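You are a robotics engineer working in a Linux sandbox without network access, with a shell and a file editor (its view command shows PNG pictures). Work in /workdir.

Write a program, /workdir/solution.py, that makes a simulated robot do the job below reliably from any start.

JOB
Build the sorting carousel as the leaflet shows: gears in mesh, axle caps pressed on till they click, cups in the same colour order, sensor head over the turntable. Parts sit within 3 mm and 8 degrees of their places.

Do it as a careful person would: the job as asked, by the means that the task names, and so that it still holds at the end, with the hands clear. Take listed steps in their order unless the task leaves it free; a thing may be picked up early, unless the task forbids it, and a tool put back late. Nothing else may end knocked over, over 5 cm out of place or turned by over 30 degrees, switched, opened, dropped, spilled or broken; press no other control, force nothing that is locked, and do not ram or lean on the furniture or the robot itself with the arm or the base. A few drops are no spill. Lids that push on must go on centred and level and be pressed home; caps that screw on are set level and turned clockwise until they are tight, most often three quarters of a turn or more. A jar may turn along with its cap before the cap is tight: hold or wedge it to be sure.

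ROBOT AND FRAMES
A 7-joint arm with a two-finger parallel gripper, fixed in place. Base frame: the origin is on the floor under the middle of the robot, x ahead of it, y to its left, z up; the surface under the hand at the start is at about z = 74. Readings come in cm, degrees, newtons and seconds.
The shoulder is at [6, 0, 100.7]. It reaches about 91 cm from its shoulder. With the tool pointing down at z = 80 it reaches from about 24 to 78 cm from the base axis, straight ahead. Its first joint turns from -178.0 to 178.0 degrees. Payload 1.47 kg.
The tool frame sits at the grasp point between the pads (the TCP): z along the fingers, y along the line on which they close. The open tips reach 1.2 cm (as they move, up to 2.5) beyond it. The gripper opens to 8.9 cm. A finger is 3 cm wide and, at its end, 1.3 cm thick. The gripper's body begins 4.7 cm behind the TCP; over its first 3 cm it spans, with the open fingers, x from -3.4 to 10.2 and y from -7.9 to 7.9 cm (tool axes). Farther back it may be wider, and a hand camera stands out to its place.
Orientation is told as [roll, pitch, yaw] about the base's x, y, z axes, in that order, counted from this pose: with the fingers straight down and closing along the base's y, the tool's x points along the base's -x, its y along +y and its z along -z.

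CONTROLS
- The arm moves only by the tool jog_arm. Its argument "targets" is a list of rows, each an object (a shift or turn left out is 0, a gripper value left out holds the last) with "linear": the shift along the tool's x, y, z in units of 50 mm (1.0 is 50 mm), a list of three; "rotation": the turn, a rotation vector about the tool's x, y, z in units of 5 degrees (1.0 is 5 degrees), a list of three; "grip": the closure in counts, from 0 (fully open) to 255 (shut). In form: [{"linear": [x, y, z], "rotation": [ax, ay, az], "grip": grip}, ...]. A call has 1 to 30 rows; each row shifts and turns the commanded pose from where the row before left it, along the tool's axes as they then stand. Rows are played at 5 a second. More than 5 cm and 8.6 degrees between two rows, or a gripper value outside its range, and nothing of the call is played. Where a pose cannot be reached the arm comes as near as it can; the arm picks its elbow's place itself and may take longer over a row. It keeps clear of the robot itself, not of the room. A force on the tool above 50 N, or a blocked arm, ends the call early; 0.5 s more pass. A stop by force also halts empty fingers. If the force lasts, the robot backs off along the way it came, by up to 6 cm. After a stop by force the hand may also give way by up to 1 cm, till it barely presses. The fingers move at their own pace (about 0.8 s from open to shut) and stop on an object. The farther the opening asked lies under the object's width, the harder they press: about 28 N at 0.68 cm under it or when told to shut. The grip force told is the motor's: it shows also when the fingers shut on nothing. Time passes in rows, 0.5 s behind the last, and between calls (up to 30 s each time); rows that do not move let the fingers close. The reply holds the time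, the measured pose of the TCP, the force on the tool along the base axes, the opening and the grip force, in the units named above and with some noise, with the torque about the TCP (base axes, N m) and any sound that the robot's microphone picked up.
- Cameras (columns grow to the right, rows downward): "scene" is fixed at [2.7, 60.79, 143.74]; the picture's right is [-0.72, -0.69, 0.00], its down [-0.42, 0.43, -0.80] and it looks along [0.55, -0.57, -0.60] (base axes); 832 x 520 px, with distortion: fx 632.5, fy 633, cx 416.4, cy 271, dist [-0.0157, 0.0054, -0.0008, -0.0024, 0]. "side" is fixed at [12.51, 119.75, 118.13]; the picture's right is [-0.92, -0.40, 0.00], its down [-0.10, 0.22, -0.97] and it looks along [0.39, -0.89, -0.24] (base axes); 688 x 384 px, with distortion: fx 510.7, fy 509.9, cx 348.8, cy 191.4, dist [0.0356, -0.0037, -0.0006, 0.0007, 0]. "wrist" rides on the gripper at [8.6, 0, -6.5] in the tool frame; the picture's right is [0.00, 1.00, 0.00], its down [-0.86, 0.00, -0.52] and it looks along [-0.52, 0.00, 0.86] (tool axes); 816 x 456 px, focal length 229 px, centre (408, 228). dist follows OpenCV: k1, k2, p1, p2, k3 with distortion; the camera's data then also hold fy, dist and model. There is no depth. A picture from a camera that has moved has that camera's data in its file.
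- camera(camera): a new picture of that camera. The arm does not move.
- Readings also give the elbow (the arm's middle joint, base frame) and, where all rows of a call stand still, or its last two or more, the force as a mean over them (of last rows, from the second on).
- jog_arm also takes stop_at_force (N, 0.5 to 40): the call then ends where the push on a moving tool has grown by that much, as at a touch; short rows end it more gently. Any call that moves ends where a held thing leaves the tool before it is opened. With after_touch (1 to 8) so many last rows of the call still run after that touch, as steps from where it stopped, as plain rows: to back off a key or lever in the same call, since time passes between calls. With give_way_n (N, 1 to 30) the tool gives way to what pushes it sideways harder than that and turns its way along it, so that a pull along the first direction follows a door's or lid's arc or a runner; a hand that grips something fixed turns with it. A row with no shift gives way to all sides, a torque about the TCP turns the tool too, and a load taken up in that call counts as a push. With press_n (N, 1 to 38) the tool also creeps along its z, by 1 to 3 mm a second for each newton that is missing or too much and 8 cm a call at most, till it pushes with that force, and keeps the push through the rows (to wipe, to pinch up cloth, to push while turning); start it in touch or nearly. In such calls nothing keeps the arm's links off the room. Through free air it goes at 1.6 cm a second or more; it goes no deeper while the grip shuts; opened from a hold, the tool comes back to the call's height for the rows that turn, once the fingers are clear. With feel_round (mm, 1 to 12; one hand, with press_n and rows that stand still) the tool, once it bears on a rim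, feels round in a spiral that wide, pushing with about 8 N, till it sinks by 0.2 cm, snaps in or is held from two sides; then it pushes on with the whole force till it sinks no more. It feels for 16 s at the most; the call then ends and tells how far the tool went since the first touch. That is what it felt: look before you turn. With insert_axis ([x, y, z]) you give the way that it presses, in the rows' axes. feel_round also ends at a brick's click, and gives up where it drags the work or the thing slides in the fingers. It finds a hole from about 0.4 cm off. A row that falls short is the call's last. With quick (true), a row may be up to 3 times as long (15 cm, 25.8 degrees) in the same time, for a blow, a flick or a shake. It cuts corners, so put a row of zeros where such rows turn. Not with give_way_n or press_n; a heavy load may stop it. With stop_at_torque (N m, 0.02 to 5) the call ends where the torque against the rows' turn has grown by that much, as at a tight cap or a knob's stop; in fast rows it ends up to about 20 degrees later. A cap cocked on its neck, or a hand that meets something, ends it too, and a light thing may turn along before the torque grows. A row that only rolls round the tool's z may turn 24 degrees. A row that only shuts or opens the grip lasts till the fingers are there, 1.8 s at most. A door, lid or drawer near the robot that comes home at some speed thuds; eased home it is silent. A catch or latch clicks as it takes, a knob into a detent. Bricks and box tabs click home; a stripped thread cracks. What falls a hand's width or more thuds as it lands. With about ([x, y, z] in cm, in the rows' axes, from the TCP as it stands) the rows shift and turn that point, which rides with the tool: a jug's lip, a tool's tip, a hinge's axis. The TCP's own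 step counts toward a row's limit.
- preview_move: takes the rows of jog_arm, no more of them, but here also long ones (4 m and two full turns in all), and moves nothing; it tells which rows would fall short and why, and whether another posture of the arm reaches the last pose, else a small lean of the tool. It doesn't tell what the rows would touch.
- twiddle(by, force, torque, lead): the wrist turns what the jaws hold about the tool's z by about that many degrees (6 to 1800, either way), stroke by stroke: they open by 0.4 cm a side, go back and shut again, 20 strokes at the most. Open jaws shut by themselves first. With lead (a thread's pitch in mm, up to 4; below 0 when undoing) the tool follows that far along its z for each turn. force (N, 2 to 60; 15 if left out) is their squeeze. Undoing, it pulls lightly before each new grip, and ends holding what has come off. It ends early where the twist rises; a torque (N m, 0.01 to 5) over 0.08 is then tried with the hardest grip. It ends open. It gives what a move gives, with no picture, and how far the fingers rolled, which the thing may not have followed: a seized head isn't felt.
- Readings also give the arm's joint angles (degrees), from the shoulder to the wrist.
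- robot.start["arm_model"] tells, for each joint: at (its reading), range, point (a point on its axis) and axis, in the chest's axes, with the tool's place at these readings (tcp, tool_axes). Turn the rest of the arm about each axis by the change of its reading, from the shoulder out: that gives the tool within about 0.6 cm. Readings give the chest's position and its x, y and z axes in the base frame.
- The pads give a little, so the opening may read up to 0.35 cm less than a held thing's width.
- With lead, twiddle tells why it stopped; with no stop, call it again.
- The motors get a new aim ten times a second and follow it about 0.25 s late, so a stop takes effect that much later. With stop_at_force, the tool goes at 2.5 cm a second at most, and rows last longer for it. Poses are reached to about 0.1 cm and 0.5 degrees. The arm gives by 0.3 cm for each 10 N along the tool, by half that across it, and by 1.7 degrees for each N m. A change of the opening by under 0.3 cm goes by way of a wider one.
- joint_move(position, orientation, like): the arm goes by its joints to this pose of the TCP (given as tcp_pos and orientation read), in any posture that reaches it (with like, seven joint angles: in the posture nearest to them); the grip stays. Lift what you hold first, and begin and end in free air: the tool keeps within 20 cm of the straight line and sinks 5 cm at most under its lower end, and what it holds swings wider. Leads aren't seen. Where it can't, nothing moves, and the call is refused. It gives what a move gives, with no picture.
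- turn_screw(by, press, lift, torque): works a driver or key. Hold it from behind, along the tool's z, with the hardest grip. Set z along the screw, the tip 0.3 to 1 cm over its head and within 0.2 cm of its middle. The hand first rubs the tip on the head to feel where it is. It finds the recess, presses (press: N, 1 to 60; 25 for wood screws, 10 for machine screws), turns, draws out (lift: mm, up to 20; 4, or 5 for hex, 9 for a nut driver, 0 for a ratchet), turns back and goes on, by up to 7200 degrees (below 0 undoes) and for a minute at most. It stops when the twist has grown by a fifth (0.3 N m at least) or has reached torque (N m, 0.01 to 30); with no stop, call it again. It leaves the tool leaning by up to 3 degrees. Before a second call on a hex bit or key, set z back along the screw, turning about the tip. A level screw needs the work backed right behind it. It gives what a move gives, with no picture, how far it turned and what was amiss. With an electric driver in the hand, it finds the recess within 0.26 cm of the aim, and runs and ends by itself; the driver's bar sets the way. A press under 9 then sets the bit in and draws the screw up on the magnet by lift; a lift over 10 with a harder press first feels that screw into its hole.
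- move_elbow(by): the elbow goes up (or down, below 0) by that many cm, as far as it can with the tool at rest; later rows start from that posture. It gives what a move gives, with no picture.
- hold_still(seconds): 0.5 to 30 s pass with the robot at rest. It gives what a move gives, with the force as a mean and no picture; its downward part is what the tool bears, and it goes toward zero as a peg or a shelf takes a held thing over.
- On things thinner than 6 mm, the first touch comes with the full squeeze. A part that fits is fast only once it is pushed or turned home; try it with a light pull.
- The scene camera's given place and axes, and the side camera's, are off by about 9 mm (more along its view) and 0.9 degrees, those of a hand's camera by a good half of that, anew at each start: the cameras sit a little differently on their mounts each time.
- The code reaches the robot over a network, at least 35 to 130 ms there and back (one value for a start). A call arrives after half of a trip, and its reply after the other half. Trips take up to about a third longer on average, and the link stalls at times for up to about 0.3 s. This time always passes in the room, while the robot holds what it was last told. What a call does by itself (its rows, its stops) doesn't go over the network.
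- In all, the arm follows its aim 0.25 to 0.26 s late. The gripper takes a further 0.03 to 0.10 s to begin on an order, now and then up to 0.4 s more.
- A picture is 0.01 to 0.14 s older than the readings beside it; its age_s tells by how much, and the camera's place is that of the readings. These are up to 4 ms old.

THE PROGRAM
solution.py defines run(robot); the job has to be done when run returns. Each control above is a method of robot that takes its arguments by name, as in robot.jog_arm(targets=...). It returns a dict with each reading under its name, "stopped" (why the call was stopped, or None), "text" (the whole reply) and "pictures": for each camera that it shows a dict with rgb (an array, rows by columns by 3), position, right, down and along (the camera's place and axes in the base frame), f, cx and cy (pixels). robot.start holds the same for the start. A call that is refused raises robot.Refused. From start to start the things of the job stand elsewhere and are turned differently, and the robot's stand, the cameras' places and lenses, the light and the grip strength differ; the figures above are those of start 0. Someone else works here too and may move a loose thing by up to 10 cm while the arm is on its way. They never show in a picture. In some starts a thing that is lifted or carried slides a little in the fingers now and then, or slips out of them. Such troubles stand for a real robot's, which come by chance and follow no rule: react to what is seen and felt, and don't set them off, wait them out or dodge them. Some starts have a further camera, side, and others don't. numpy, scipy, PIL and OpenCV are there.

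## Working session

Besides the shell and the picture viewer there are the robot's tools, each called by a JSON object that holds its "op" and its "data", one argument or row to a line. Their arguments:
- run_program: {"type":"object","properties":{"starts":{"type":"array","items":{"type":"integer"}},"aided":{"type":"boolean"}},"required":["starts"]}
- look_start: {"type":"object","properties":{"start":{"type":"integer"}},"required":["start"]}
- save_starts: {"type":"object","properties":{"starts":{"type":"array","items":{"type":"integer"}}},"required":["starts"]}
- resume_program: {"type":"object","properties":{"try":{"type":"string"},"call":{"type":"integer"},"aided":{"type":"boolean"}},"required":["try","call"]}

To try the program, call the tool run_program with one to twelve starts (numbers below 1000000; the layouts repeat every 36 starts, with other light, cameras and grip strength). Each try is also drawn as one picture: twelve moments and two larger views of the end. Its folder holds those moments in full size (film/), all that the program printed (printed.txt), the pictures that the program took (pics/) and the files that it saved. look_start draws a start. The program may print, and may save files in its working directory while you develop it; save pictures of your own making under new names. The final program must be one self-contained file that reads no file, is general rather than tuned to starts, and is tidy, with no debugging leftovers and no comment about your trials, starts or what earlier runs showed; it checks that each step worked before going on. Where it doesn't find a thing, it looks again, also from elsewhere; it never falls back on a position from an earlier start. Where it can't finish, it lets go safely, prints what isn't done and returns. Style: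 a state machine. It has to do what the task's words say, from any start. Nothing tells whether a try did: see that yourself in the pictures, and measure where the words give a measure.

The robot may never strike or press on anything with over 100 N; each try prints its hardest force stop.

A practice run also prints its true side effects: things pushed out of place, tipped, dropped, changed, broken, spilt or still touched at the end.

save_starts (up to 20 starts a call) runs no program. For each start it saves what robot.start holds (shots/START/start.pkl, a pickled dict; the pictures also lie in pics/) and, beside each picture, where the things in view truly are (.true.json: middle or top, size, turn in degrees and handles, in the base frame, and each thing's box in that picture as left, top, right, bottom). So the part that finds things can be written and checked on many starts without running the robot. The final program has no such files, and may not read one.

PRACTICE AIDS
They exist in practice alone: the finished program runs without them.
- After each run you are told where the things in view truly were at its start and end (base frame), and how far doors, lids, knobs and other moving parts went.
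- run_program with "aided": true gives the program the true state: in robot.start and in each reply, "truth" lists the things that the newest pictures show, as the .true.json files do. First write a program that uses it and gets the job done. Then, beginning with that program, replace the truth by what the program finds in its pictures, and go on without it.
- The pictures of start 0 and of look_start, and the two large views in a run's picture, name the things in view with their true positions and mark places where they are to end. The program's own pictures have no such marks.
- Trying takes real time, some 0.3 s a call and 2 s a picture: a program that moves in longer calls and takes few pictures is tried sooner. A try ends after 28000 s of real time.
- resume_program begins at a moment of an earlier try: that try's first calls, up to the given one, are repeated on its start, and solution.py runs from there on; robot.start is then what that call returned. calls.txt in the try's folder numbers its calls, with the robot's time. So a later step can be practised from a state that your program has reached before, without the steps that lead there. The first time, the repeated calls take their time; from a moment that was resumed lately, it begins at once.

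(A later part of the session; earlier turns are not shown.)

```bash
cd /workdir; cat src/10_head.py src/20_kit.py
```

```text
"""Builds the sorting carousel of the leaflet, guided by the wrist camera.

Units are cm, degrees and newtons. A part's own frame has its origin in the middle of its
foot (on its bore, if it has one) and z up as the part stands in the finished carousel.
"""
import functools
import itertools

import cv2
import numpy as np
from scipy.spatial import ConvexHull, cKDTree
from scipy.spatial.transform import Rotation

UP = np.array([0.0, 0.0, 1.0])
TABLE = 74.0


# ---------------------------------------------------------------- geometry

class Pose:
    """A rigid placement: rotation matrix R and origin t."""

    def __init__(self, R=np.eye(3), t=(0, 0, 0)):
        self.R, self.t = np.asarray(R, float), np.asarray(t, float)

    def __call__(self, points):
        return np.asarray(points, float) @ self.R.T + self.t

    def __matmul__(self, other):
        return Pose(self.R @ other.R, self(other.t))

    def inverse(self):
        return Pose(self.R.T, -self.R.T @ self.t)

    def moved(self, by):
        return Pose(self.R, self.t + by)

    def raised(self, by):
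        return self.moved(UP * by)

    def turned(self, rotation, about):
        """This pose after a turn (rotation vector, degrees) about a point."""
        R = turn(rotation)
        return Pose(R @ self.R, R @ (self.t - about) + about)

    @property
    def yaw(self):
        return heading(self.R[:, 0])


def turn(vector):
    return cv2.Rodrigues(np.radians(np.asarray(vector, float)))[0]


def turn_between(a, b):
    """The rotation vector (degrees, outer axes) that takes rotation a to rotation b."""
    return Rotation.from_matrix(b @ a.T).as_rotvec(degrees=True)


def standing(x, y, z, yaw=0.0):
    return Pose(turn((0, 0, yaw)), (x, y, z))


def heading(v):
    return float(np.degrees(np.arctan2(v[1], v[0])))


def toward(angle):
    return np.array([np.cos(np.radians(angle)), np.sin(np.radians(angle)), 0.0])


def wrap(angle, period=360.0):
    return (angle + period / 2) % period - period / 2


def first(items):
    return items[0]


def length(v):
    return np.sqrt(np.einsum('...i,...i', v, v))


def unit(v):
    return v / np.maximum(length(v), 1e-9)[..., None]


def circle(radius, at=(0, 0), count=32):
    a = np.arange(count) * 2 * np.pi / count
    return np.c_[np.cos(a), np.sin(a)] * radius + at


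def rectangle(dx, dy, at=(0, 0), corner=0.0):
    """Counter-clockwise outline of a rectangle, with rounded corners if asked."""
    points = []
    for k, sign in enumerate([(1, 1), (-1, 1), (-1, -1), (1, -1)]):
        a = np.radians(90 * k + np.linspace(0, 90, 5 if corner else 1))
        points.append(np.multiply(sign, (dx / 2 - corner, dy / 2 - corner))
                      + corner * np.c_[np.cos(a), np.sin(a)])
    return np.vstack(points) + at


def level(outline, z):
    return np.c_[outline, np.full(len(outline), z)]


def underside(outline):
    return level(outline[::-1], 0)


def prism(outline, low, high, bevel=0.0):
    """The corners of an upright prism whose top edge may be bevelled."""
    if not bevel:
        return np.vstack([level(outline, low), level(outline, high)])
    middle, half = outline.mean(0), np.ptp(outline, axis=0) / 2
    top = middle + (outline - middle) * (half - bevel) / half
    return np.vstack([prism(outline, low, high - bevel), level(top, high)])


def box(x, y, z):
    return np.array(list(itertools.product(x, y, z)), float)


def along_loop(loop, spacing):
    """Evenly spaced points on a closed polyline, and its direction at each."""
    steps = np.roll(loop, -1, 0) - loop
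    ends = np.cumsum(length(steps))
    count = max(8, int(ends[-1] / spacing))
    s = (np.arange(count) + 0.5) * ends[-1] / count
    i = np.searchsorted(ends, s)
    directions = unit(steps[i])
    return loop[i] + steps[i] - directions * (ends[i] - s)[:, None], directions


class Solid:
    """A convex body."""

    def __init__(self, corners):
        self.corners = np.asarray(corners, float)
        self.planes = np.unique(ConvexHull(self.corners).equations.round(5), axis=0)

    def hides(self, points, eye, grow=-0.03):
        """Which points lie behind this body as seen from the eye."""
        normals, offsets = self.planes[:, :3], self.planes[:, 3:] - grow
        start = normals @ points.T + offsets
        change = normals @ eye[:, None] + offsets - start
        with np.errstate(divide='ignore', invalid='ignore'):
            cross = -start / change
        enter = np.where(change < 0, cross, 0).max(0)
        leave = np.where(change >= 0, cross, 1).min(0)
        return np.maximum(enter, 0) < np.minimum(leave, 1)

    def outline(self, eye, spacing):
        """Points on the silhouette, the direction along it and a direction out of the body."""
        middle = self.corners.mean(0)
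        ahead = unit(middle - eye)
        rays = self.corners - eye
        flat = np.delete(rays / (rays @ ahead)[:, None], np.argmax(abs(ahead)), axis=1)
        loop = self.corners[cv2.convexHull(flat.astype(np.float32), returnPoints=False)[:, 0]]
        points, directions = along_loop(loop, spacing)
        return points, directions, unit(points - middle)


class Rim:
    """The edge round a flat face; the loop runs counter-clockwise as seen from outside."""

    def __init__(self, loop, shade, spacing):
        self.points, self.directions = along_loop(loop, min(spacing, np.ptp(loop, axis=0).max() / 10))
        self.normal, self.shade = unit(np.cross(loop, np.roll(loop, -1, 0)).sum(0)), shade
        self.outward = np.cross(self.directions, self.normal)


class Shape:
    """What a thing looks like.

    bodies: (corners, shade) of convex bodies whose silhouettes show;
    rims: (loop, shade) of faces whose edges show when the face is seen squarely enough (facing);
    cores: further bodies, which only hide what is behind them;
    fringes: bodies that only count toward the silhouette, such as a ring of teeth.
    A shade is 1 where the inside of an edge is the brighter side, -1 where it is the darker
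    side and 0 where either may be.
    """

    def __init__(self, bodies, rims=(), cores=(), spacing=0.1, facing=0.1, fringes=()):
        self.bodies = [(Solid(corners), shade) for corners, shade in bodies]
        self.solids = [solid for solid, _ in self.bodies] + [Solid(corners) for corners in cores]
        self.hulls = [solid.corners for solid in self.solids] + list(fringes)
        self.rims = [Rim(loop, shade, spacing) for loop, shade in rims]
        self.spacing, self.facing = spacing, facing
        self.corners = np.vstack([solid.corners for solid in self.solids] + [rim.points for rim in self.rims])
        self.middle = (self.corners.min(0) + self.corners.max(0)).round(2) / 2

    def edges(self, eye):
        """Points, directions, outward directions and shades of the edges seen from the eye."""
        found = [(*solid.outline(eye, self.spacing), shade, np.zeros(3)) for solid, shade in self.bodies]
        found += [(rim.points, rim.directions, rim.outward, rim.shade, rim.normal) for rim in self.rims
                  if rim.normal @ unit(eye - rim.points[0]) > self.facing]
        if not found:
            return *np.zeros((3, 0, 3)), np.zeros(0)
        points, directions, outward = (np.vstack([edge[k] for edge in found]) for k in range(3))
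        shades = np.concatenate([np.full(len(edge[0]), edge[3]) for edge in found])
        seen = ~self.hides(np.vstack([edge[0] + 0.15 * edge[4] for edge in found]), eye)
        return points[seen], directions[seen], outward[seen], shades[seen]

    def hides(self, points, eye, grow=-0.03):
        return np.any([solid.hides(points, eye, grow) for solid in self.solids], axis=0)


# ---------------------------------------------------------------- the kit

MODULE = 0.25
BORE = 0.42
PLATE_SIZE = (28.22, 14.94)
PLATE_TOP = 1.0
# Plate frame: x from the mast's socket toward the crank, y away from the lettering.
AXLES = {'large gear': (-3.53, 0.0, 9.3), 'medium gear': (2.67, -2.03, 4.4),
         'small gear': (6.02, 1.0, 4.4), 'pinion': (9.34, -0.78, 7.39)}
SOCKET = (-12.13, 0.0)
SOCKET_TOP = 3.0
MAST_LENGTH = 10.2
TEETH = {'large gear': 32, 'medium gear': 20, 'small gear': 16, 'pinion': 14}
SEATS = [4.3 * toward(45 + 90 * k)[:2] for k in range(4)]


def gear_outline(teeth):
    pitch = MODULE * teeth / 2
    flank = np.array([(pitch - 0.31, 0.15), (pitch, 0.13), (pitch + 0.18, 0.05)])
    tooth = level(np.vstack([flank * (1, -1), flank[::-1]]), 0)
    return np.vstack([standing(0, 0, 0, 360 * k / teeth)(tooth)[:, :2] for k in range(teeth)])


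def gear_shape(teeth, hub):
    disc, fringe = (prism(circle(MODULE * teeth / 2 + more), 0, 1) for more in (-0.31, 0.05))
    bodies = [(SQUARE_BLOCK, 0), (prism(circle(1.25), 1, 2.8), 0)] if hub else []
    rims = [(level(gear_outline(teeth), 1), 0), (level(circle(BORE), 3.8 if hub else 1), -1),
            (underside(gear_outline(teeth)), 0), (underside(circle(BORE)), -1)]
    return Shape(bodies, rims, [disc], 0.08, fringes=[fringe])


def cap_corners():
    profile = [(0.88, 0), (0.88, 1.33), (0.76, 1.46), (0.5, 1.54), (0.1, 1.58)]
    return np.vstack([level(circle(r), z) for r, z in profile])


def plate_shape():
    screws = list(itertools.product((-12.99, 12.99), (-6.4, 6.4)))
    rims = [(level(rectangle(side, side, SOCKET), SOCKET_TOP), shade) for side, shade in ((2.56, 1), (1.45, -1))]
    rims += [(level(circle(r, at), PLATE_TOP + 0.3), shade) for at in screws for r, shade in ((0.41, 1), (0.2, -1))]
    cores = [prism(rectangle(2.56, 2.56, SOCKET), PLATE_TOP, SOCKET_TOP)]
    cores += [prism(circle(0.4, (x, y), 12), PLATE_TOP, top, 0.1) for x, y, top in AXLES.values()]
    return Shape([(SLAB, -1)], rims, cores, 0.25)


def cup_shape():
    wall = circle(1.97, count=48)
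    return Shape([(prism(wall, 0, 2.38, 0.04), 0)], [(level(circle(1.76, count=48), 2.38), -1), (underside(wall), 0)])


class Kind:
    """A kind of part.

    period: the turn after which it looks the same (0: round); pitch: that of its teeth;
    hold: how far above its foot the fingertips belong;
    grips: (direction of the camera, width, place between the fingers) in its own frame;
    waist: the height of its widest section, where it is taken when it has fallen over;
    rests: the tilts at which it lies ready on the table.
    """

    def __init__(self, name, shape, colour, period, hold, grips, waist, rests=(0,)):
        self.name, self.shape, self.colour, self.period = name, shape, colour, period
        self.hold, self.grips, self.waist, self.rests = hold, grips, waist, rests
        self.pitch = 360 / TEETH[name] if name in TEETH else None
        self.girths = all_round(MODULE * TEETH[name] + 0.4, self.pitch, self.pitch / 2) if self.pitch else grips

    def ready(self, place, yaw=0.0):
        """The pose of the part as it lies ready on the table, with its middle over a place."""
        R = turn((0, 0, yaw)) @ turn((0, self.rests[0], 0))
        return Pose(R, (*(place - R @ self.shape.middle)[:2], TABLE - (self.shape.corners @ R[2]).min()))

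    def askew(self, R):
        """The angle by which this attitude is off the way the part lies ready."""
        tilt = np.degrees(np.arccos(np.clip(R[2, 2], -1, 1)))
        return min(abs(tilt - rest) for rest in self.rests)


def all_round(width, step=15.0, start=0.0):
    return [(angle, width, (0, 0)) for angle in np.arange(start, 360, step)]


def across_and_along(width, span, across_at, along_at):
    return ([(angle, width, (across_at, 0)) for angle in (0, 180)]
            + [(angle, span, (along_at, 0)) for angle in (90, 270)])


SQUARE_BLOCK = prism(rectangle(1.6, 1.6), 2.8, 3.8, 0.1)
SQUARE = Shape([(SQUARE_BLOCK, 0)], [(level(rectangle(side, side), z), 0) for side, z in ((1.6, 3.7), (1.4, 3.8))],
               spacing=0.05)
SLAB = prism(rectangle(*PLATE_SIZE, corner=0.76), 0, PLATE_TOP, 0.05)
PLATE, PLATE_OUTLINE = plate_shape(), Shape([(SLAB, -1)], spacing=0.5)
BUSH = Shape([(prism(circle(0.885), 0, 1.38), 0)], [(level(circle(0.43), 1.28), 0)], spacing=0.06)
CAP = Shape([(cap_corners(), -1)], [(underside(circle(0.47)), -1)], spacing=0.06, facing=0.2)
TURNTABLE = Shape([(prism(circle(6.69, count=64), 0, 0.45), 0)],
                  [(level(circle(1.39), 3), 1), (level(circle(BORE), 3), -1)]
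                  + [(level(circle(r, at), 1.05), shade) for at in SEATS for r, shade in ((2.05, -1), (2.34, 1))],
                  [prism(circle(1.39), 0.45, 3)], 0.2)
CRANK = Shape([(prism(rectangle(5.08, 2.59, (1.24, 0), 0.64), 0, 1, 0.05), 0),
               (prism(circle(0.75, (2.79, 0)), 1, 3.58, 0.2), 0)], [(level(rectangle(1.66, 1.66), 1), 0)])
MAST_FACE = np.array([(0.7, -0.68, 0.08), (0.7, 0.68, 0.08), (0.7, 0.68, 10.12), (0.7, -0.68, 10.12)])
MAST = Shape([], [(standing(0, 0, 0, yaw)(MAST_FACE), 0) for yaw in range(0, 360, 90)],
             [prism(rectangle(1.4, 1.4), 0, MAST_LENGTH)], facing=0.55)
HEAD = Shape([(prism(rectangle(6.78, 2.38, (2.2, 0), 0.1), 0, 2.4, 0.08), 0)], [(level(circle(0.815, (4.29, 0)), 2.42), -1)])
CUP_COLOURS = {'red': 'red', 'green': 'green', 'blue': 'blue', 'yellow': 'gold'}
KINDS = {kind.name: kind for kind in [
    Kind('bush', BUSH, 'gold', 0, 0.2, all_round(1.77), 0.69, (0, 180)),
    Kind('cap', CAP, 'dark', 0, 0.25, all_round(1.76), 0.7),
    Kind('large gear', gear_shape(TEETH['large gear'], True), 'green', 90, 1.3, all_round(2.5), 0.5),
    Kind('medium gear', gear_shape(TEETH['medium gear'], False), 'orange', 18, 0.12, all_round(5.45, 18, 9), 0.5, (0, 180)),
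    Kind('small gear', gear_shape(TEETH['small gear'], False), 'purple', 22.5, 0.12, all_round(4.43, 22.5, 11.25), 0.5, (0, 180)),
    Kind('pinion', gear_shape(TEETH['pinion'], True), 'pale', 180, 1.3, all_round(2.5), 0.5),
    Kind('turntable', TURNTABLE, 'pale', 90, 1.4, all_round(2.78), None),
    Kind('crank', CRANK, 'dark', 360, 0.15, across_and_along(2.59, 5.08, 0.5, 1.24), 0.5),
    Kind('mast', MAST, 'pale', 90, 6.0, all_round(1.4, 90), 5.1, (90,)),
    Kind('sensor head', HEAD, 'teal', 360, 0.7, across_and_along(2.38, 6.78, 0.8, 2.2), 1.2),
    *[Kind(f'{name} cup', cup_shape(), colour, 0, 1.0, all_round(3.95), 1.19) for name, colour in CUP_COLOURS.items()],
]}
```

```bash
cd /workdir; cat src/30_vision.py src/35_find.py
```

```text
# ---------------------------------------------------------------- fitting shapes to pictures

GIVEN_MOUNT = Pose(np.array([[0, -0.8562, -0.5167], [1, 0, 0], [0, -0.5167, 0.8562]]), (8.62, 0, -6.455))


def tip_reach(opening):
    """How far the fingertips, which swing on links, reach beyond the grasp point."""
    return float(np.sqrt(5.5 ** 2 - (opening / 2 - 0.89) ** 2) - 3.0)


def finger_bodies(opening):
    """The pads, fingers, links and palm that stand in the wrist camera's picture."""
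    tip, y = tip_reach(opening), opening / 2
    bodies = [box((-3.8, 3.8), (-5.5, 5.5), (-8, -4.9))]
    for side in (1, -1):
        bodies.append(box((-1.5, 1.5), side * np.array([y, y + 0.75]), (tip - 3, tip)))
        bodies.append(box((-1.5, 1.5), side * np.array([y, y + 1.5]), (tip - 5, tip - 1)))
        bodies.append(np.vstack([box((-1.9, 1.9), side * np.array([y, y + 3.8]), (tip - 6, tip - 3.8)),
                                 box((-1.9, 1.9), side * np.array([1.0, 5.0]), (-7, -6))]))
    return bodies


class View:
    """A wrist picture, with the tool's pose and the camera's mount on the tool."""

    def __init__(self, picture, tool, opening, mount):
        self.rgb = np.asarray(picture['rgb'], np.float32)
        self.focal = picture['f']
        self.centre = np.array([picture['cx'], picture['cy']]) - 0.5
        self.tool, self.mount = tool, mount
        self.fingers = finger_bodies(opening)
        self.smooth = cv2.GaussianBlur(self.rgb, (0, 0), 0.6)

    @property
    def camera(self):
        return self.tool @ self.mount

    @property
    def pixels(self):
        return np.stack(np.meshgrid(np.arange(self.rgb.shape[1]), np.arange(self.rgb.shape[0])), -1)

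    def project(self, points, mount=None):
        camera = self.tool @ (mount or self.mount)
        q = (np.asarray(points) - camera.t) @ camera.R
        return q[..., :2] / np.maximum(q[..., 2:], 0.01) * self.focal + self.centre

    def on_plane(self, pixels, z):
        """Where the rays through the pixels meet the level plane at height z."""
        flat = (np.asarray(pixels) - self.centre) / self.focal
        rays = np.concatenate([flat, np.ones_like(flat[..., :1])], -1) @ self.camera.R.T
        return self.camera.t + rays * (z - self.camera.t[2]) / np.minimum(rays[..., 2:], -0.01)

    def fill(self, bodies):
        """A mask of the pixels that convex bodies, each given by its corners, cover."""
        mask = np.zeros(self.rgb.shape[:2], np.uint8)
        for corners in bodies:
            pixels = np.clip(self.project(corners), -2e4, 2e4)
            cv2.fillConvexPoly(mask, cv2.convexHull((pixels * 16).round().astype(np.int32)), 1, shift=4)
        return mask

    def silhouette(self, shape, pose):
        return self.fill(pose(corners) for corners in shape.hulls)

    def open_view(self):
        """The pixels that are clear of the hand and of the picture's border."""
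        hand = self.fill(self.tool(body) for body in self.fingers)
        return cv2.dilate(hand, np.ones((5, 5)), borderType=cv2.BORDER_CONSTANT, borderValue=1) == 0

    @staticmethod
    def mask_at(mask, pixels):
        grid = np.clip(pixels, -9, 9999).astype(np.float32)
        return cv2.remap(mask.view(np.uint8), grid[..., 0], grid[..., 1], cv2.INTER_NEAREST) > 0

    def shows(self, points):
        return self.mask_at(self.open_view, self.project(points)[None])[0]

    def sample(self, pixels):
        grid = pixels.astype(np.float32)
        return cv2.remap(self.smooth, grid[..., 0], grid[..., 1], cv2.INTER_LINEAR, borderMode=cv2.BORDER_REPLICATE)

    def contrast(self, pixels, normals, shades, span=0.7):
        """The step in colour across edges; the last axis but one runs over the edges."""
        step = self.sample(pixels - span * normals) - self.sample(pixels + span * normals)
        return np.where(step @ np.ones(3, np.float32) * shades >= 0, length(step) / np.sqrt(3), 0.0)

    def edges(self, shape, pose, others=()):
        """The shape's visible edge points (own frame), their picture normals and shades."""
        eye = self.camera.t
        own, directions, outward, shades = shape.edges(pose.inverse()(eye))
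        if not len(own):
            return own, np.zeros((0, 2)), shades
        points = pose(own)
        seen = self.shows(points)
        for other, place in others:
            back = place.inverse()
            seen[seen] = ~other.hides(back(points[seen]), back(eye), 0.0)
        pixels = self.project(points)
        along = unit(self.project(pose(own + 0.01 * directions)) - pixels)
        normals = np.c_[along[:, 1], -along[:, 0]]
        out = self.project(pose(own + 0.01 * outward)) - pixels
        normals *= np.where((normals * out).sum(1) < 0, -1, 1)[:, None]
        return own[seen], normals[seen], shades[seen]

    def nearest_edges(self, pixels, normals, shades, reach):
        """How far along each normal the picture's edge lies, a weight for it, and whether it darkens there."""
        offsets = np.linspace(-reach, reach, int(4 * reach) + 1)
        strength = self.contrast(pixels + offsets[:, None, None] * normals, normals[None], shades)
        inner = strength[1:-1]
        peaks = np.where((inner > strength[:-2]) & (inner >= strength[2:]), inner, 0)
        nearness = np.exp(-(offsets[1:-1, None] / (0.8 * reach)) ** 2)
        k, i = np.argmax(np.sqrt(peaks) * nearness, axis=0), np.arange(len(pixels))
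        before, top, after = strength[k, i], strength[k + 1, i], strength[k + 2, i]
        fraction = np.clip(0.5 * (before - after) / np.minimum(before - 2 * top + after, -1e-6), -0.5, 0.5)
        miss = offsets[k + 1] + fraction * (offsets[1] - offsets[0])
        inside, outside = self.sample(pixels + (miss + [[-1], [1]])[..., None] * normals).mean(-1)
        return miss, peaks[k, i] / (peaks[k, i] + 15), np.tanh((inside - outside) / 10)


class Fit:
    """A shape's pose in a picture. match is the share of its edges that the picture bears out."""

    def __init__(self, pose, match, count, numbers):
        self.pose, self.match, self.count, self.numbers = pose, match, count, numbers


def fit_edges(views, shape, model, numbers, spreads, reaches=(3, 3, 2, 2, 1.5, 1.5), others=()):
    """Moves a shape till its edges lie on those in the pictures.

    model(numbers) gives the shape's pose and the camera's mount (None: as it is); spreads say
    how far each number is expected to lie from zero. One more unknown is the blur's bloom, by
    which every edge appears shifted toward its darker side.
    """
    numbers, stiffness = np.array(numbers, float), np.array([*spreads, 0.25]) ** -2
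    match = count = 0
    for reach in reaches:
        pose, mount = model(numbers)
        nudged = [model(numbers + 1e-3 * e) for e in np.eye(len(numbers))]
        rows = []
        for view in views:
            view.mount = mount or view.mount
            own, normals, shades = view.edges(shape, pose, others)
            if len(own) >= 10:
                pixels = view.project(pose(own))
                miss, weight, darkening = view.nearest_edges(pixels, normals, shades, reach)
                slopes = [((view.project(p(own), m) - pixels) * normals).sum(1) / 1e-3 for p, m in nudged]
                rows.append(np.column_stack([miss, weight, *slopes, darkening]))
        if not rows:
            return Fit(pose, 0.0, 0, numbers)
        rows = np.vstack(rows)
        miss, weight, slope, left = rows[:, 0], rows[:, 1], rows[:, 2:], rows[:, 0]
        for _ in range(4):
            w = weight / (1 + (left / (0.3 * reach)) ** 2) ** 2
            step = np.linalg.solve(slope.T * w @ slope + np.diag(stiffness),
                                   slope.T * w @ miss - stiffness * [*numbers, 0])
            left = miss - slope @ step
        numbers += step[:-1]
        match, count = float(np.mean((abs(left) < 0.8) & (weight > 0.25))), len(miss)
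    return Fit(model(numbers)[0], match, count, numbers)


def on_level(pose):
    """A model for fit_edges: the pose shifted along x and y, and turned about the vertical."""
    return lambda n: (pose.turned((0, 0, n[2]), pose.t).moved((n[0], n[1], 0)), None)


# ---------------------------------------------------------------- finding things

# For each colour: its hue, how far the hue may stray, and the least strength.
HUES = {'red': (-13, 24, 0.42), 'orange': (-44, 20, 0.45), 'gold': (-79, 18, 0.45), 'green': (-140, 25, 0.33),
        'teal': (179, 20, 0.3), 'blue': (145, 26, 0.28), 'purple': (63, 35, 0.25)}
GREY = np.array([-0.06, 0.15])


def colour_masks(view, table_colour, plate=None):
    """Which pixels have which colour, judged against the table's colour; pale and dark also against the plate's, if given."""
    shade = np.log(view.smooth + 3) - np.log(table_colour + 3)
    brightness = shade.mean(-1)
    tint = shade[..., ::2] - shade[..., 1:2]
    off_grey = tint - GREY
    hue, strength = np.degrees(np.arctan2(off_grey[..., 1], off_grey[..., 0])), length(off_grey)
    masks = {name: (abs(wrap(hue - middle)) < width) & (strength > least) for name, (middle, width, least) in HUES.items()}
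    masks['table'] = (length(tint) < 0.16) & (tint[..., 1] < 0.075) & (abs(brightness + 0.1) < 0.5)
    masks['pale'] = (strength < 0.1) & (tint[..., 1] >= 0.075) & (brightness > -0.8)
    masks['dark'] = (brightness < -0.65) & (strength < 0.3)
    if plate is not None and plate.any():
        masks['pale'] &= ~plate | (brightness > np.median(brightness[plate]) + 0.3)
        masks['dark'] &= ~plate | (brightness < np.median(brightness[plate]) - 0.25)
    return {name: mask & view.open_view for name, mask in masks.items()}


def plan_view(view, frame, xs, ys):
    """The pixels at which a level grid in the frame appears, and whether the picture shows them."""
    pixels = view.project(frame(level(np.array(list(itertools.product(xs, ys))), 0))).reshape(len(xs), len(ys), 2)
    return pixels, view.mask_at(view.open_view, pixels)


def find_plate(view):
    """The pose of a dark rectangle of the plate's size, which may yet be off by half a turn."""
    xs, ys = np.arange(5, 105, 0.5), np.arange(-90, 90, 0.5)
    pixels, seen = plan_view(view, standing(0, 0, TABLE + PLATE_TOP / 2), xs, ys)
    brightness = view.sample(pixels).mean(-1)
    dark = np.where(seen, brightness < 0.58 * np.median(brightness[seen]), 0.4).astype(np.float32)
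    in_reach = abs(np.hypot(xs[:, None], ys) - 65) < 25
    around = level(np.array(list(itertools.product(np.linspace(-20, 20, 81), repeat=2))), 0)
    best = (0, 0, 0, 0)
    for yaw in range(0, 180, 3):
        outside = (abs(standing(0, 0, 0, -yaw)(around)[:, :2]) - np.divide(PLATE_SIZE, 2)).max(1)
        inner, band = outside < 0, (outside > 0) & (outside < 2.5)
        kernel = (inner / inner.sum() - band / band.sum()).reshape(81, 81).astype(np.float32)
        score = cv2.filter2D(dark, -1, kernel) * in_reach
        i, j = np.unravel_index(score.argmax(), score.shape)
        best = max(best, (score[i, j], xs[i], ys[j], yaw))
    score, x, y, yaw = best
    if score < 0.45:
        return None
    return standing(x, y, TABLE, yaw)


def calibrate(views, guess):
    """The fit of the plate, and the camera's mount, that explain all the views of the plate."""
    def model(n, half_turn=0):
        return (standing(guess.t[0] + n[0], guess.t[1] + n[1], TABLE, guess.yaw + half_turn + n[2]),
                GIVEN_MOUNT @ Pose(turn(n[3:6]), n[6:9]))

    spreads = (2, 2, 3, 1, 1, 1, 1, 1, 1)
    rough = fit_edges(views, PLATE_OUTLINE, model, np.zeros(9), spreads, (40, 40, 30, 30, 20, 20, 14, 10, 6, 4, 3))
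    fit = max((fit_edges(views, PLATE, functools.partial(model, half_turn=half_turn), rough.numbers, spreads)
               for half_turn in (0, 180)), key=lambda fit: fit.match)
    return fit, model(fit.numbers)[1]


def table_colour_around(views, plate):
    ring = plate(along_loop(level(rectangle(PLATE_SIZE[0] + 6, PLATE_SIZE[1] + 6), 0), 0.5)[0])
    return np.median(np.vstack([view.sample(view.project(ring)[None])[0][view.shows(ring)] for view in views]), 0)


class Part:
    """A part where it was last seen; sureness is 0 to 1, distance that of the camera then."""

    def __init__(self, kind, pose, sureness=1.0, distance=0.0):
        self.kind, self.pose, self.sureness, self.distance = kind, pose, sureness, distance

    @property
    def corners(self):
        return self.pose(self.kind.shape.corners)

    @property
    def middle(self):
        return self.pose(self.kind.shape.middle)

    def covers(self, point):
        footprint = cv2.convexHull(self.corners[:, :2].astype(np.float32))
        return cv2.pointPolygonTest(footprint, (float(point[0]), float(point[1])), True) > -0.4


def best_start(view, shape, poses, reach, others=()):
    """Of these poses, each shifted by up to reach cm, the one on the strongest edges."""
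    stride = max(1.0, reach / 3 * view.focal / length(poses[0](shape.middle) - view.camera.t))
    shifts = stride * np.array(list(itertools.product(range(-3, 4) if reach else [0], repeat=2)))
    best, best_score = poses[0], 0
    for pose in poses:
        own, normals, shades = view.edges(shape, pose, others)
        if len(own) < 10:
            continue
        contrast = view.contrast(view.project(pose(own)) + shifts[:, None], normals[None], shades, 0.7 * stride)
        scores = (contrast / (contrast + 20)).mean(1)
        if scores.max() > best_score:
            middle = pose(shape.middle)
            shifted = view.on_plane(view.project(middle) + shifts[scores.argmax()], middle[2])
            best, best_score = pose.moved(shifted - middle), scores.max()
    return best


def spun(pose, shape, angles):
    return [pose.turned((0, 0, angle), pose(shape.middle)) for angle in angles]


def turned_to_square(view, kind, pose, others):
    """A gear's pose, turned by whole teeth so that the square on its hub fits the picture best."""
    shifts = 0.7 * np.array(list(itertools.product(range(-2, 3), repeat=2)))[:, None]

    def score(pose):
        own, normals, shades = view.edges(SQUARE, pose, others)
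        if len(own) < 10:
            return -1
        pixels = view.project(pose(own)) + shifts
        across, along = (view.contrast(pixels, way[None], shades) for way in (normals, normals[:, ::-1] * (1, -1)))
        return ((across - along) / (across + along + 4)).mean(1).max()

    return max(spun(pose, kind.shape, np.arange(0, kind.period - 1, kind.pitch)), key=score)


def fit_resting(view, kind, guess, others=()):
    """Fits a part that rests near the guess, turned any way about the vertical."""
    shape, upright = kind.shape, guess.R[2, 2] > 0.9
    period = kind.period if upright else 180 if kind.name == 'mast' else 360

    def refined(start):
        return fit_edges([view], shape, on_level(start), np.zeros(3), (0.5, 0.5, 5 if period else 0.01), others=others)

    angles = np.arange(6) * kind.pitch / 6 if kind.pitch and upright else np.arange(0, min(period, 180) or 1, 6)
    halves = (0, 180) if period == 360 else (0,)
    fit = max((refined(best_start(view, shape, spun(guess, shape, angles + half), 0.25 if kind.pitch else 0.5, others))
               for half in halves), key=lambda fit: fit.match)
    if kind.pitch and upright:
        fit.pose = turned_to_square(view, kind, fit.pose, others)
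    return fit


def judge(view, masks, kind, fit):
    """How sure it is, from 0 to 1, that a fitted outline is a loose part of this kind."""
    inside = (view.silhouette(kind.shape, fit.pose) > 0) & view.open_view
    hull = view.fill([fit.pose(kind.shape.corners)])
    ring = (cv2.dilate(hull, np.ones((17, 17))) > cv2.dilate(hull, np.ones((9, 9)))) & view.open_view
    if fit.count < 30 or not inside.any() or not ring.any():
        return 0.0
    own = mask_of(kind, masks)
    alone = masks['ground'][ring].mean()
    alone = (alone / 0.9) ** 2 if kind.name == 'mast' else alone / 0.5
    return fit.match * min(1, own[inside].mean() / 0.6) ** 0.6 * min(1, alone)


def mask_of(kind, masks):
    return masks['dark'] | masks['red'] if kind.name == 'crank' else masks[kind.colour]


def blobs(mask):
    """The middle (column, row) and the area of each patch in a mask."""
    closed = cv2.morphologyEx(mask.astype(np.uint8), cv2.MORPH_CLOSE, np.ones((3, 3)))
    _, _, stats, middles = cv2.connectedComponentsWithStats(cv2.morphologyEx(closed, cv2.MORPH_OPEN, np.ones((3, 3))))
    return [(middle, area) for middle, area in zip(middles[1:], stats[1:, cv2.CC_STAT_AREA]) if area >= 25]


def find_parts(view, masks, zone, kind, wanted):
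    """The loose parts of a kind in a zone of the picture, at places that pass the test wanted."""
    shape, found = kind.shape, []
    height = kind.ready(UP)(shape.middle)[2]
    for pixel, area in blobs(mask_of(kind, masks) & zone):
        place = view.on_plane(pixel, height)
        if not wanted(place):
            continue
        rows, columns = np.nonzero(view.silhouette(shape, kind.ready(place)) & zone & view.open_view)
        if not 0.35 * len(rows) < area < 2.2 * len(rows):
            continue
        place = view.on_plane(2 * pixel - (columns.mean(), rows.mean()), height)
        fit = fit_resting(view, kind, kind.ready(place))
        found.append(Part(kind, fit.pose, judge(view, masks, kind, fit), length(place - view.camera.t)))
    return [part for part in found if part.sureness > 0.45]


@functools.cache
def attitudes(kind):
    """Rotations that cover the ways in which a part can lie: a list for each tilt, and last a small sample of all."""
    spins, bands = np.arange(0, kind.period or 1, 360 if kind.pitch else 20 if kind.period == 360 else 45), []
    for tilt in range(0, 181 if kind.rests == (0,) else 91, 15):
        yaws = np.linspace(0, 360, max(1, round(24 * np.sin(np.radians(tilt)))), endpoint=False)
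        bands.append([turn((0, 0, yaw)) @ turn((0, tilt, 0)) @ turn((0, 0, spin)) for yaw in yaws for spin in spins])
    every = sum(bands, [])
    return *bands, every[::len(every) // 160 | 1]


def standing_out(view, patches, shape, pose, shifts):
    """How well a shape's silhouette, moved by each of the pixel shifts, stands out in a map of patches (-1 to 1)."""
    inside = view.silhouette(shape, pose)
    ring = cv2.dilate(inside, np.ones((9, 9))) - inside
    if not inside.any() or not ring.any():
        return np.zeros(len(shifts))
    (x, y, w, h), pad = cv2.boundingRect(ring), abs(shifts).max()
    inside, ring = inside[y:y + h, x:x + w], ring[y:y + h, x:x + w]
    window = cv2.warpAffine(patches, np.float32([[1, 0, pad - x], [0, 1, pad - y]]), (w + 2 * pad, h + 2 * pad))
    scores = cv2.matchTemplate(window, np.float32(inside / inside.sum() - ring / ring.sum()) / 2, cv2.TM_CCORR)
    return scores[pad + shifts[:, 1], pad + shifts[:, 0]]


def place_by_patches(views, patches, shape, rotations, place, reach):
    """For each rotation the score and the pose at which a shape, within reach of a place, best covers the patches."""
    places = place + box(*[np.linspace(-reach, reach, 17)] * 3)
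    shifts = [np.clip(view.project(places) - view.project(place), -150, 150).round().astype(int) for view in views]
    found = []
    for R in rotations:
        pose = Pose(R, place - R @ shape.middle)
        scores = np.mean([standing_out(view, patch, shape, pose, shift) for view, patch, shift in zip(views, patches, shifts)], 0)
        scores -= pose(shape.corners)[:, 2].min() + places[:, 2] - place[2] < TABLE - 0.2 - reach / 8
        found.append((scores.max(), pose.moved(places[scores.argmax()] - place)))
    return sorted(found, key=first, reverse=True)


def spots_in(view, patches, shape):
    """The pixels at the middles of the patches that have about the size of a shape."""
    xs = np.arange(-33, 33, 0.3)
    pixels, _ = plan_view(view, standing(*view.camera.t[:2], TABLE + 1.3), xs, xs)
    plan = cv2.remap(patches, *np.float32(np.clip(pixels, -9, 9999)).transpose(2, 0, 1), cv2.INTER_LINEAR)
    radius = np.sqrt(np.prod(np.sort(np.ptp(shape.corners, axis=0))[1:])) / 2 / 0.3
    response = cv2.GaussianBlur(plan, (0, 0), 0.7 * radius) - cv2.GaussianBlur(plan, (0, 0), 1.5 * radius)
    return pixels[(response > 0.25) & (response == cv2.dilate(response, np.ones((11, 11))))]


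def fit_fallen(views, patches, kind, place, others):
    """The part, lying any way up near a place, that best explains the edges and the patches of its colour."""
    shape, still = kind.shape, np.zeros((1, 2), int)
    *bands, sample = attitudes(kind)
    for reach in (4, 2):
        place = place_by_patches(views, patches, shape, sample, place, reach)[0][1](shape.middle)

    def refined(start):
        def model(n):
            return (start @ standing(0, 0, 0, n[6])).turned(n[3:6], start(shape.middle)).moved(n[:3]), None

        fit = fit_edges(views, shape, model, np.zeros(7), (0.5, 0.5, 0.5, 10, 10, 10, 10), (3, 3, 3, 2, 2, 1.5, 1.5), others)
        colour = np.mean([standing_out(view, patch, shape, fit.pose, still) for view, patch in zip(views, patches)])
        part = Part(kind, fit.pose, fit.match * np.clip(colour / 0.7, 0, 1), length(place - views[0].camera.t))
        part.info = (fit.match, fit.count, colour)
        return part.sureness * np.sqrt(fit.count), part

    spins = np.arange(3) * kind.pitch / 3 if kind.pitch else [0]
    starts = [pose @ standing(0, 0, 0, spin) for band in bands
              for _, pose in place_by_patches(views, patches, shape, band, place, 0.8)[:2] for spin in spins]
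    starts += [fit_resting(view, kind, kind.ready(place), others).pose for view in views]
    found = [refined(start) for start in starts]
    fit_fallen.found = found
    return max(found, key=first)[1]


def fit_turn(view, part, others):
    """Fits the turn of a part that sits on its axle."""
    kind, period = part.kind, part.kind.pitch or part.kind.period
    turned = spun(part.pose, kind.shape, np.arange(-period / 2, period / 2, 2))
    fit = max((fit_edges([view], kind.shape, on_level(start), np.zeros(3), (0.1, 0.1, 30), others=others)
               for start in (part.pose, best_start(view, kind.shape, turned, 0, others))), key=lambda fit: fit.match)
    if kind.pitch:
        fit.pose = turned_to_square(view, kind, fit.pose, others)
    return fit


def fit_seated(view, step, seat, height, others):
    """Fits a part that is on its guide, about this high above its seat."""
    def fit(droop):
        def model(n):
            return seat @ Pose(turn((n[3], n[4] + droop, n[5])), n[:3] + height * UP), None

        spreads = (step.play, step.play, 0.15, 0.2 + 12 * step.play, 0.2 + 25 * step.play, 4 if step.kind.period else 0.01)
        return fit_edges([view], step.kind.shape, model, np.zeros(6), spreads, (4, 3, 3, 2, 2, 1.5, 1.5), others)

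    return max((fit(droop) for droop in step.droop), key=lambda fit: fit.match)


def pinch_point(opening):
    return np.array([0, 0, tip_reach(opening) - 0.5])


def refit_held(view, kind, held, opening, slide):
    """Fits a part between the fingers, expected within slide cm of held, a pose in the tool's frame.

    The part can only slide along the pads and swing about the line on which they close.
    """
    def model(n):
        own = held @ standing(0, 0, 0, n[4])
        return view.tool @ own.turned((0, n[3], 0), pinch_point(opening)).moved(n[:3]), None

    return fit_edges([view], kind.shape, model, np.zeros(5), (slide, 0.05, slide, 10 * slide, 2 if kind.pitch else 0.01))


def fit_held(view, kind, held, opening):
    """The fit of a held part where it was, and the likeliest fit anywhere between the fingers."""
    def likelihood(fit):
        now = view.tool.inverse() @ fit.pose
        shift = length(now(kind.shape.middle) - held(kind.shape.middle))
        return fit.match - 0.15 * shift - 0.008 * length(turn_between(held.R, now.R))

    swung = [[view.tool @ held.turned((0, swing, 0), pinch_point(opening)).moved((x, 0, z))
              for x in np.arange(-0.9, 1, 0.15) for z in np.arange(-0.3, 1, 0.3)] for swing in range(-24, 25, 8)]
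    starts = [held] + [view.tool.inverse() @ best_start(view, kind.shape, poses, 0) for poses in swung]
    slid = max((refit_held(view, kind, start, opening, 0.3) for start in starts), key=likelihood)
    return refit_held(view, kind, held, opening, 0.08), slid
```

```bash
cd /workdir; cat src/40_arm.py src/50_world.py
```

```text
# ---------------------------------------------------------------- the arm

SHOULDER = np.array([6.0, 0.0, 100.7])
UPPER_ARM, FOREARM, WRIST_OFFSET, HAND_LENGTH = 29.8, 35.1, 7.6, 24.7
FINGERS_DOWN = np.diag([-1.0, 1.0, -1.0])
WIDEST = 8.85
GIVE = np.array([0.015, 0.015, 0.03])


class Trouble(Exception):
    """A step did not go as it should."""


def pointing(position, axis, twist):
    """A tool pose; at twist 0 the camera is on the side away from the robot."""
    outward = heading(position - SHOULDER)
    swing = np.cross(-UP, axis)
    lean = turn(unit(swing) * np.degrees(np.arctan2(length(swing), -axis[2])))
    return Pose(lean @ leaning(outward, 0) @ turn((0, 0, twist)), position)


def leaning(side, lean):
    """A tool attitude with the camera toward a side; as the fingers lean that way, the camera rises."""
    return np.c_[toward(side), toward(side - 90), -UP] @ turn((0, lean, 0))


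def reaching(position, lean, twist):
    """A tool pose that leans away from the robot."""
    return pointing(position, leaning(heading(position - SHOULDER), lean)[:, 2], twist)


def viewpoint(place, lean, twist=0, height=19):
    """A tool pose over a place, or as near to it as is easy to reach, that leans away from the robot."""
    outward = toward(heading(place - SHOULDER))
    distance = np.clip((place - SHOULDER) @ outward, 32, 68)
    return reaching(SHOULDER * (1, 1, 0) + distance * outward + (TABLE + height) * UP, lean, twist)


def twist_of(tool):
    return heading(pointing(tool.t, tool.R[:, 2], 0).R.T @ tool.R[:, 0])


def glide(start, end, step=4.0):
    """Tool poses, one for each row, that ease from start to end without winding up the wrist."""
    before, after = twist_of(start), twist_of(end)
    turning = (abs(after - before - heading(end.t - SHOULDER) + heading(start.t - SHOULDER))
               + 65 * length(end.R[:, 2] - start.R[:, 2]))
    need = max(length(end.t - start.t) / step, turning / 7)
    while True:
        k = np.arange(int(need + 2.6))
        shares = np.minimum(np.minimum(k + 1, len(k) - k) / 2.5, 1).cumsum()
        poses = [pointing(start.t + f * (end.t - start.t), unit(start.R[:, 2] + f * (end.R[:, 2] - start.R[:, 2])),
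                          before + f * (after - before)) for f in shares / shares[-1]]
        if all(length(turn_between(a.R, b.R)) < 8.3 for a, b in zip([start] + poses, poses)):
            return poses
        need += 2


def back_off(tool, rise):
    """The tool drawn back along its own axis till it is that much higher."""
    return tool.moved(tool.R[:, 2] * rise / tool.R[2, 2])


def above(tool, rise):
    """The tool raised by so much in the plane between its fingers."""
    way = UP - tool.R[2, 1] * tool.R[:, 1]
    return tool.moved(way * rise / way[2])


def penalty(value, easy, limit):
    """0 up to easy, 1 at the limit, and prohibitive beyond it."""
    share = max(0.0, (value - easy) / (limit - easy))
    return share ** 2 if share <= 1 else 10 * share


def strain(tool):
    """A cost for nearness to the ends of the arm's reach and of its wrist joints."""
    axis = tool.R[:, 2]
    wrist = flange = tool.t - HAND_LENGTH * axis
    for _ in range(3):
        span, ahead = length(wrist - SHOULDER), unit(wrist - SHOULDER)
        along = (UPPER_ARM ** 2 - FOREARM ** 2 + span ** 2) / (2 * span)
        elbow = SHOULDER + along * ahead + np.sqrt(max(UPPER_ARM ** 2 - along ** 2, 0)) * unit(UP - ahead[2] * ahead)
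        forearm = unit(wrist - elbow)
        outward = unit(forearm - (forearm @ axis) * axis)
        wrist = flange - WRIST_OFFSET * outward
    span, bend = length(wrist - SHOULDER), np.degrees(np.arccos(forearm @ axis))
    roll = max(abs(heading(outward @ tool.R)), abs(twist_of(tool)))
    return penalty(span, 61.5, 64.2) + penalty(-span, -24, -16) + 2 * penalty(-bend, -25, 0) + penalty(roll, 110, 155)


def hand_boxes(opening):
    """Low and high corners of boxes round finger, link, palm, camera and wrist (the half with y > 0)."""
    tip, y = tip_reach(opening), opening / 2
    boxes = np.array([(-1.5, y, tip - 5, 1.5, y + 1.3, tip), (-1.9, y, tip - 7, 1.9, y + 3.6, tip - 3.3),
                      (-3.5, -5.5, -15, 3.5, 5.5, -4.7), (0, -4.6, -12, 10.3, 4.6, -4.7), (-5, -5, -30, 5, 5, -15)])
    return boxes[:, :3], boxes[:, 3:]


def hand_corners(opening):
    return np.vstack([box((a[0], b[0]), (-b[1], b[1]), (a[2], b[2])) for a, b in zip(*hand_boxes(opening))])


def clearance(tool, opening, points):
    """The distance from the hand to the nearest of the points; below 0 if one is inside it."""
    if not len(points):
        return np.inf
    own = tool.R.T @ (points - tool.t).T
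    own[1] = abs(own[1])
    low, high = hand_boxes(opening)
    outside = np.maximum(low[..., None] - own, own - high[..., None])
    return (np.sqrt((np.maximum(outside, 0) ** 2).sum(1)) + np.minimum(outside.max(1), 0)).min()


class Arm:
    """The robot's controls in terms of poses. aim is the commanded pose, pose the measured one."""

    def __init__(self, robot):
        self.robot, self.mount, self.grip = robot, GIVEN_MOUNT, 0
        self.read(robot.start)
        self.aim = self.pose
        self.camera_offset = self.pose.t - self.tool_in(robot.start['pictures']['wrist']).t

    def read(self, reply):
        attitude = Rotation.from_euler('xyz', reply['orientation'], degrees=True).as_matrix()
        self.pose = Pose(attitude @ FINGERS_DOWN, reply['tcp_pos'])
        self.opening, self.force = reply['opening'], np.array(reply['contact_force'])
        self.stopped, self.joints = reply['stopped'], reply['joint angles']
        self.heard = ' '.join(line for line in reply['text'].splitlines() if line.startswith('heard'))

    @staticmethod
    def tool_in(picture):
        axes = Rotation.from_matrix(np.c_[picture['right'], picture['down'], picture['along']])
        return Pose(axes.as_matrix(), picture['position']) @ GIVEN_MOUNT.inverse()

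    def view_of(self, picture):
        return View(picture, self.tool_in(picture).moved(self.camera_offset), self.opening, self.mount)

    def look(self):
        return self.view_of(self.robot.camera(camera='wrist')['pictures']['wrist'])

    def play(self, poses, **options):
        """Plays one row for each pose. Tells whether all of them were played."""
        for done in range(0, len(poses), 30):
            rows, way = [], length(poses[-1].t - self.aim.t)
            for pose in poses[done:done + 30]:
                rows.append({'linear': ((pose.t - self.aim.t) @ self.aim.R / 5).round(5).tolist(),
                             'rotation': (turn_between(self.aim.R, pose.R) @ self.aim.R / 5).round(5).tolist(),
                             'grip': self.grip})
                self.aim = pose
            self.read(self.robot.jog_arm(targets=rows, **options))
            unloaded = self.pose.moved(-self.pose.R @ (GIVE * (self.force @ self.pose.R)))
            miss, slant = unloaded.t - self.aim.t, turn_between(self.aim.R, self.pose.R)
            if self.stopped or length(miss) > 0.9 or length(slant) > 2.5 or 'press_n' in options:
                self.aim = unloaded
                return False
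            if length(self.force) < 3 and way > 0.01:
                self.aim = self.aim.turned(0.3 * slant, self.aim.t).moved(0.55 * miss)
        return True

    def follow(self, poses):
        """Goes through free air and comes to rest."""
        if not self.play(poses + poses[-1:]):
            if self.stopped or length(self.aim.t - poses[-1].t) > 4 or not self.play(glide(self.aim, poses[-1], 1.5)):
                raise Trouble(f'the arm did not get there ({self.stopped})')

    def move(self, goal, step=4.0):
        self.follow(glide(self.aim, goal, step))

    def settle(self, goal, within=0.08):
        """Corrects a small miss."""
        for _ in range(4):
            if length(self.pose.t - goal.t) > within and length(self.force) < 3:
                self.play(glide(self.aim, goal, 0.2))

    def creep(self, goal, force, step=0.3):
        """Goes slowly, and only till something pushes back. Tells whether it got there."""
        return self.play(glide(self.aim, goal, step), stop_at_force=force)

    def press(self, force, rows=3, **options):
        """Pushes straight down with a steady force."""
        self.play([self.aim] * rows, press_n=force, insert_axis=(-self.aim.R[2]).round(4).tolist(), **options)

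    def ease(self):
        """Takes the load off the tool."""
        self.play(glide(self.aim, self.pose, 0.3))

    def ask_opening(self, opening):
        """The fingers go to this opening during the next move."""
        self.grip = int(np.interp(opening, (0, 0.81, 1.88, 3.69, 5.4, 7.21, WIDEST), (255, 230, 200, 150, 100, 50, 0)))

    def set_opening(self, opening):
        self.ask_opening(opening)
        self.play([self.aim])

    @property
    def contorted(self):
        return abs(self.joints[2]) > 110 or abs(self.joints[4]) > 135 or self.joints[5] < 0

    def unwind(self, position):
        """Brings the arm to its plain posture, elbow up and camera outward, with the tool at a position."""
        outward = heading(position - SHOULDER)
        self.read(self.robot.joint_move(position=position.tolist(), orientation=[0, 0, wrap(outward + 180)],
                                        like=[outward, 0, 0, 100, 0, 80, 0]))
        self.aim = self.pose

    def tidy_elbow(self):
        if abs(self.joints[2]) > 45:
            self.read(self.robot.move_elbow(by=8))


# ---------------------------------------------------------------- what is where

def columns(tops, spacing=1.5):
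    """Points that stand for upright things, given points on their tops."""
    return np.vstack([tops[tops[:, 2] - drop > TABLE] - drop * UP for drop in np.arange(0, 30, spacing)])


def bulk(shape, pose):
    """Points on the outside of a thing."""
    tops = [pose(rim.points) for rim in shape.rims]
    for solid in shape.solids:
        corners = pose(solid.corners)
        outline = level(cv2.convexHull(corners[:, :2].astype(np.float32))[:, 0], corners[:, 2].max())
        middle = outline.mean(0)
        for share in np.arange(1, 0, -1 / length(outline - middle).max()):
            tops.append(along_loop(middle + share * (outline - middle), 0.25 if share == 1 else 1.0)[0])
    tops = np.vstack(tops)
    return columns(tops[np.unique((tops / 0.3).round(), axis=0, return_index=True)[1]])


class World:
    """The plate, the parts on and around it, and a map of the bare table."""

    XS, YS = np.arange(-70, 70.0), np.arange(-45, 45.0)

    def __init__(self, plate, table_colour):
        self.plate, self.table_colour = plate, table_colour
        self.loose, self.built = [], {}
        self.cells = plate(level(np.array(list(itertools.product(self.XS, self.YS))), 0))
        self.bare = self.off_plate(self.cells) < 1.5
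        self.seen = self.bare.copy()

    def off_plate(self, points):
        return (abs(self.plate.inverse()(points)[..., :2]) - np.divide(PLATE_SIZE, 2)).max(-1)

    @property
    def near_edge(self):
        """Where the table ends toward the robot, as y in the plate's frame."""
        return self.YS[np.argmax(self.bare.reshape(len(self.XS), -1).sum(0) > 30)]

    def assembly(self, but=None):
        return [(PLATE, self.plate)] + [(part.kind.shape, part.pose) for part in self.built.values() if part is not but]

    def off_square(self, name):
        """The least turn that would set a part square to the plate."""
        return wrap(self.plate.yaw - self.built[name].pose.yaw, 90)

    def turn_built(self, name, angle):
        """Takes note that a part has turned on its axle, and with the turntable its cups."""
        axle = self.built[name].pose.t
        for other, part in self.built.items():
            if other == name or name == 'turntable' and other.endswith('cup'):
                part.pose = part.pose.turned((0, 0, angle), axle)

    def note(self, view, kinds, reach=25):
        """Takes from a picture where loose parts of these kinds lie, and where, within reach, the table is bare."""
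        masks, near = colour_masks(view, self.table_colour), length(self.cells - view.camera.t) < reach
        self.seen |= near & view.shows(self.cells)
        self.bare |= near & view.mask_at(masks['table'], view.project(self.cells)[None])[0]
        self.loose = [part for part in self.loose if not self.is_gone(part, view, masks)]
        on_table = self.plate.inverse()(view.on_plane(view.pixels, TABLE))[..., 1] > self.near_edge
        known = view.fill([self.plate(SLAB)] + [part.corners for part in self.built.values()])
        beside = cv2.dilate(known, np.ones((3, 3))) == 0
        masks['ground'] = masks['table'] | ~on_table | ~beside
        for kind, zone in itertools.product(kinds, (beside, beside & on_table)):
            for part in find_parts(view, masks, zone, kind, lambda place: self.is_news(kind, place, view)):
                self.add(part)
        return masks

    def unexplained(self, view, kind):
        """A map of a kind's colour: 1 where nothing known accounts for it, -1 where it is absent, 0 where there is no telling."""
        new = view.fill(part.corners for part in (*self.loose, *self.built.values()) if part.kind.colour == kind.colour)
        new = cv2.dilate(new, np.ones((5, 5))) == 0
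        for height in (0, 2):
            cells = self.plate.inverse()(view.on_plane(view.pixels, TABLE + height))[..., :2] - (self.XS[0], self.YS[0])
            new &= view.mask_at(self.bare.reshape(len(self.XS), -1), cells[..., ::-1])
        plate = (view.fill([self.plate(SLAB)]) > view.fill(part.corners for part in self.built.values())) & view.open_view
        return np.float32(np.where(mask_of(kind, colour_masks(view, self.table_colour, plate)), new, -1.0 * view.open_view))

    def suspects(self, view, kind):
        """A score and a place for each thing in a picture that may be a part of this kind that isn't known."""
        known = [part.middle for part in self.loose if part.kind is kind]
        self.note(view, [kind])
        for part in tuple(self.loose):
            if part.kind is kind and all(length(part.middle - old) > 1 for old in known):
                self.take(part)
        patches, found = self.unexplained(view, kind), []
        for pixel in spots_in(view, patches, kind.shape):
            places = [view.on_plane(pixel, TABLE + height) for height in (1.5, 4.5, 7.5)]
            score, pose = max((place_by_patches([view], [patches], kind.shape, attitudes(kind)[-1], place, 1)[0]
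                               for place in places if place is places[0] or self.off_plate(place) < 2), key=first)
            found.append((score, pose(kind.shape.middle)))
        return [(score, place) for score, place in found if score > 0.53 and self.in_work_area(place)]

    @staticmethod
    def is_gone(part, view, masks):
        inside = (view.silhouette(part.kind.shape, part.pose) > 0) & view.open_view
        return view.shows(part.middle[None])[0] and inside.sum() > 40 and masks['table'][inside].mean() > 0.6

    def in_work_area(self, place):
        x, y, _ = self.plate.inverse()(place)
        return abs(x) < 55 and self.near_edge - 0.5 < y < 28

    def is_news(self, kind, place, view):
        distance = length(place - view.camera.t)
        known = any(length((part.middle - place)[:2]) < 0.8 and part.sureness > 0.7 and part.distance < 1.4 * distance
                    or part.covers(place) and part.sureness > 0.7 and part.kind is not kind for part in self.loose)
        return self.in_work_area(place) and distance < 50 and self.off_plate(place) > 0 and not known

    def add(self, part):
        """Remembers a part, unless something surer is known to be in its place."""
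        rivals = [old for old in self.loose if old.covers(part.middle) or part.covers(old.middle)]
        if all(part.sureness + 0.15 * (old.kind is part.kind) > old.sureness for old in rivals):
            self.loose = [old for old in self.loose if old not in rivals] + [part]

    def under(self, part):
        """The cells of the map that a part or its shadow covers."""
        return cKDTree(bulk(part.kind.shape, part.pose)[:, :2]).query(self.cells[:, :2], distance_upper_bound=2)[0] < 2

    def take(self, part):
        self.loose = [other for other in self.loose if other is not part]
        self.bare |= self.under(part)

    def free_spots(self):
        """Places on the table within easy reach, and how far each is from anything else or from the table's edge."""
        taken = cKDTree(np.vstack([self.cells[~self.bare], self.obstacles()])[:, :2])
        spots = self.cells.reshape(len(self.XS), -1, 3)[::3, ::3].reshape(-1, 3)
        spots = spots[abs(length((spots - SHOULDER)[:, :2]) - 53) < 13]
        return spots, taken.query(spots[:, :2])[0]

    def obstacles(self, but=None):
        """Points on the plate and on the parts."""
        things = self.assembly() + [(part.kind.shape, part.pose) for part in self.loose if part is not but]
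        return np.vstack([bulk(shape, pose) for shape, pose in things])

    def surroundings(self):
        """Points on the unknown things that border the bare table.

        They count as tall, except behind the plate, where the leaflet leans back, and except
        for small islands. The table's near edge has only air beyond it.
        """
        free = np.any([self.bare] + [self.under(part) for part in self.loose], axis=0)
        taken = (~free & self.seen).reshape(len(self.XS), -1) & (self.YS > self.near_edge + 2)
        taken = cv2.morphologyEx(taken.view(np.uint8), cv2.MORPH_OPEN, np.ones((2, 2)))
        depth = cv2.distanceTransform(taken, cv2.DIST_L2, 3)
        _, patch, stats, _ = cv2.connectedComponentsWithStats(taken)
        behind = (self.YS > PLATE_SIZE[1] / 2 + 2) & (abs(self.XS) < 25)[:, None]
        heights = np.where(behind, np.minimum(1.8 * depth + 1, 25), 25 * (depth < 2.5)) * taken
        heights = np.minimum(heights, np.where(stats[patch, cv2.CC_STAT_AREA] < 60, 3.5, 25))
        heights[::2, ::2] = heights[1::2, 1::2] = 0
        return columns((self.cells + heights.reshape(-1, 1) * UP)[heights.ravel() > 0], 3.0)

    @property
    def ceiling(self):
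        """A height above everything on the plate."""
        return max(pose(shape.corners)[:, 2].max() for shape, pose in self.assembly()) + 1.3
```

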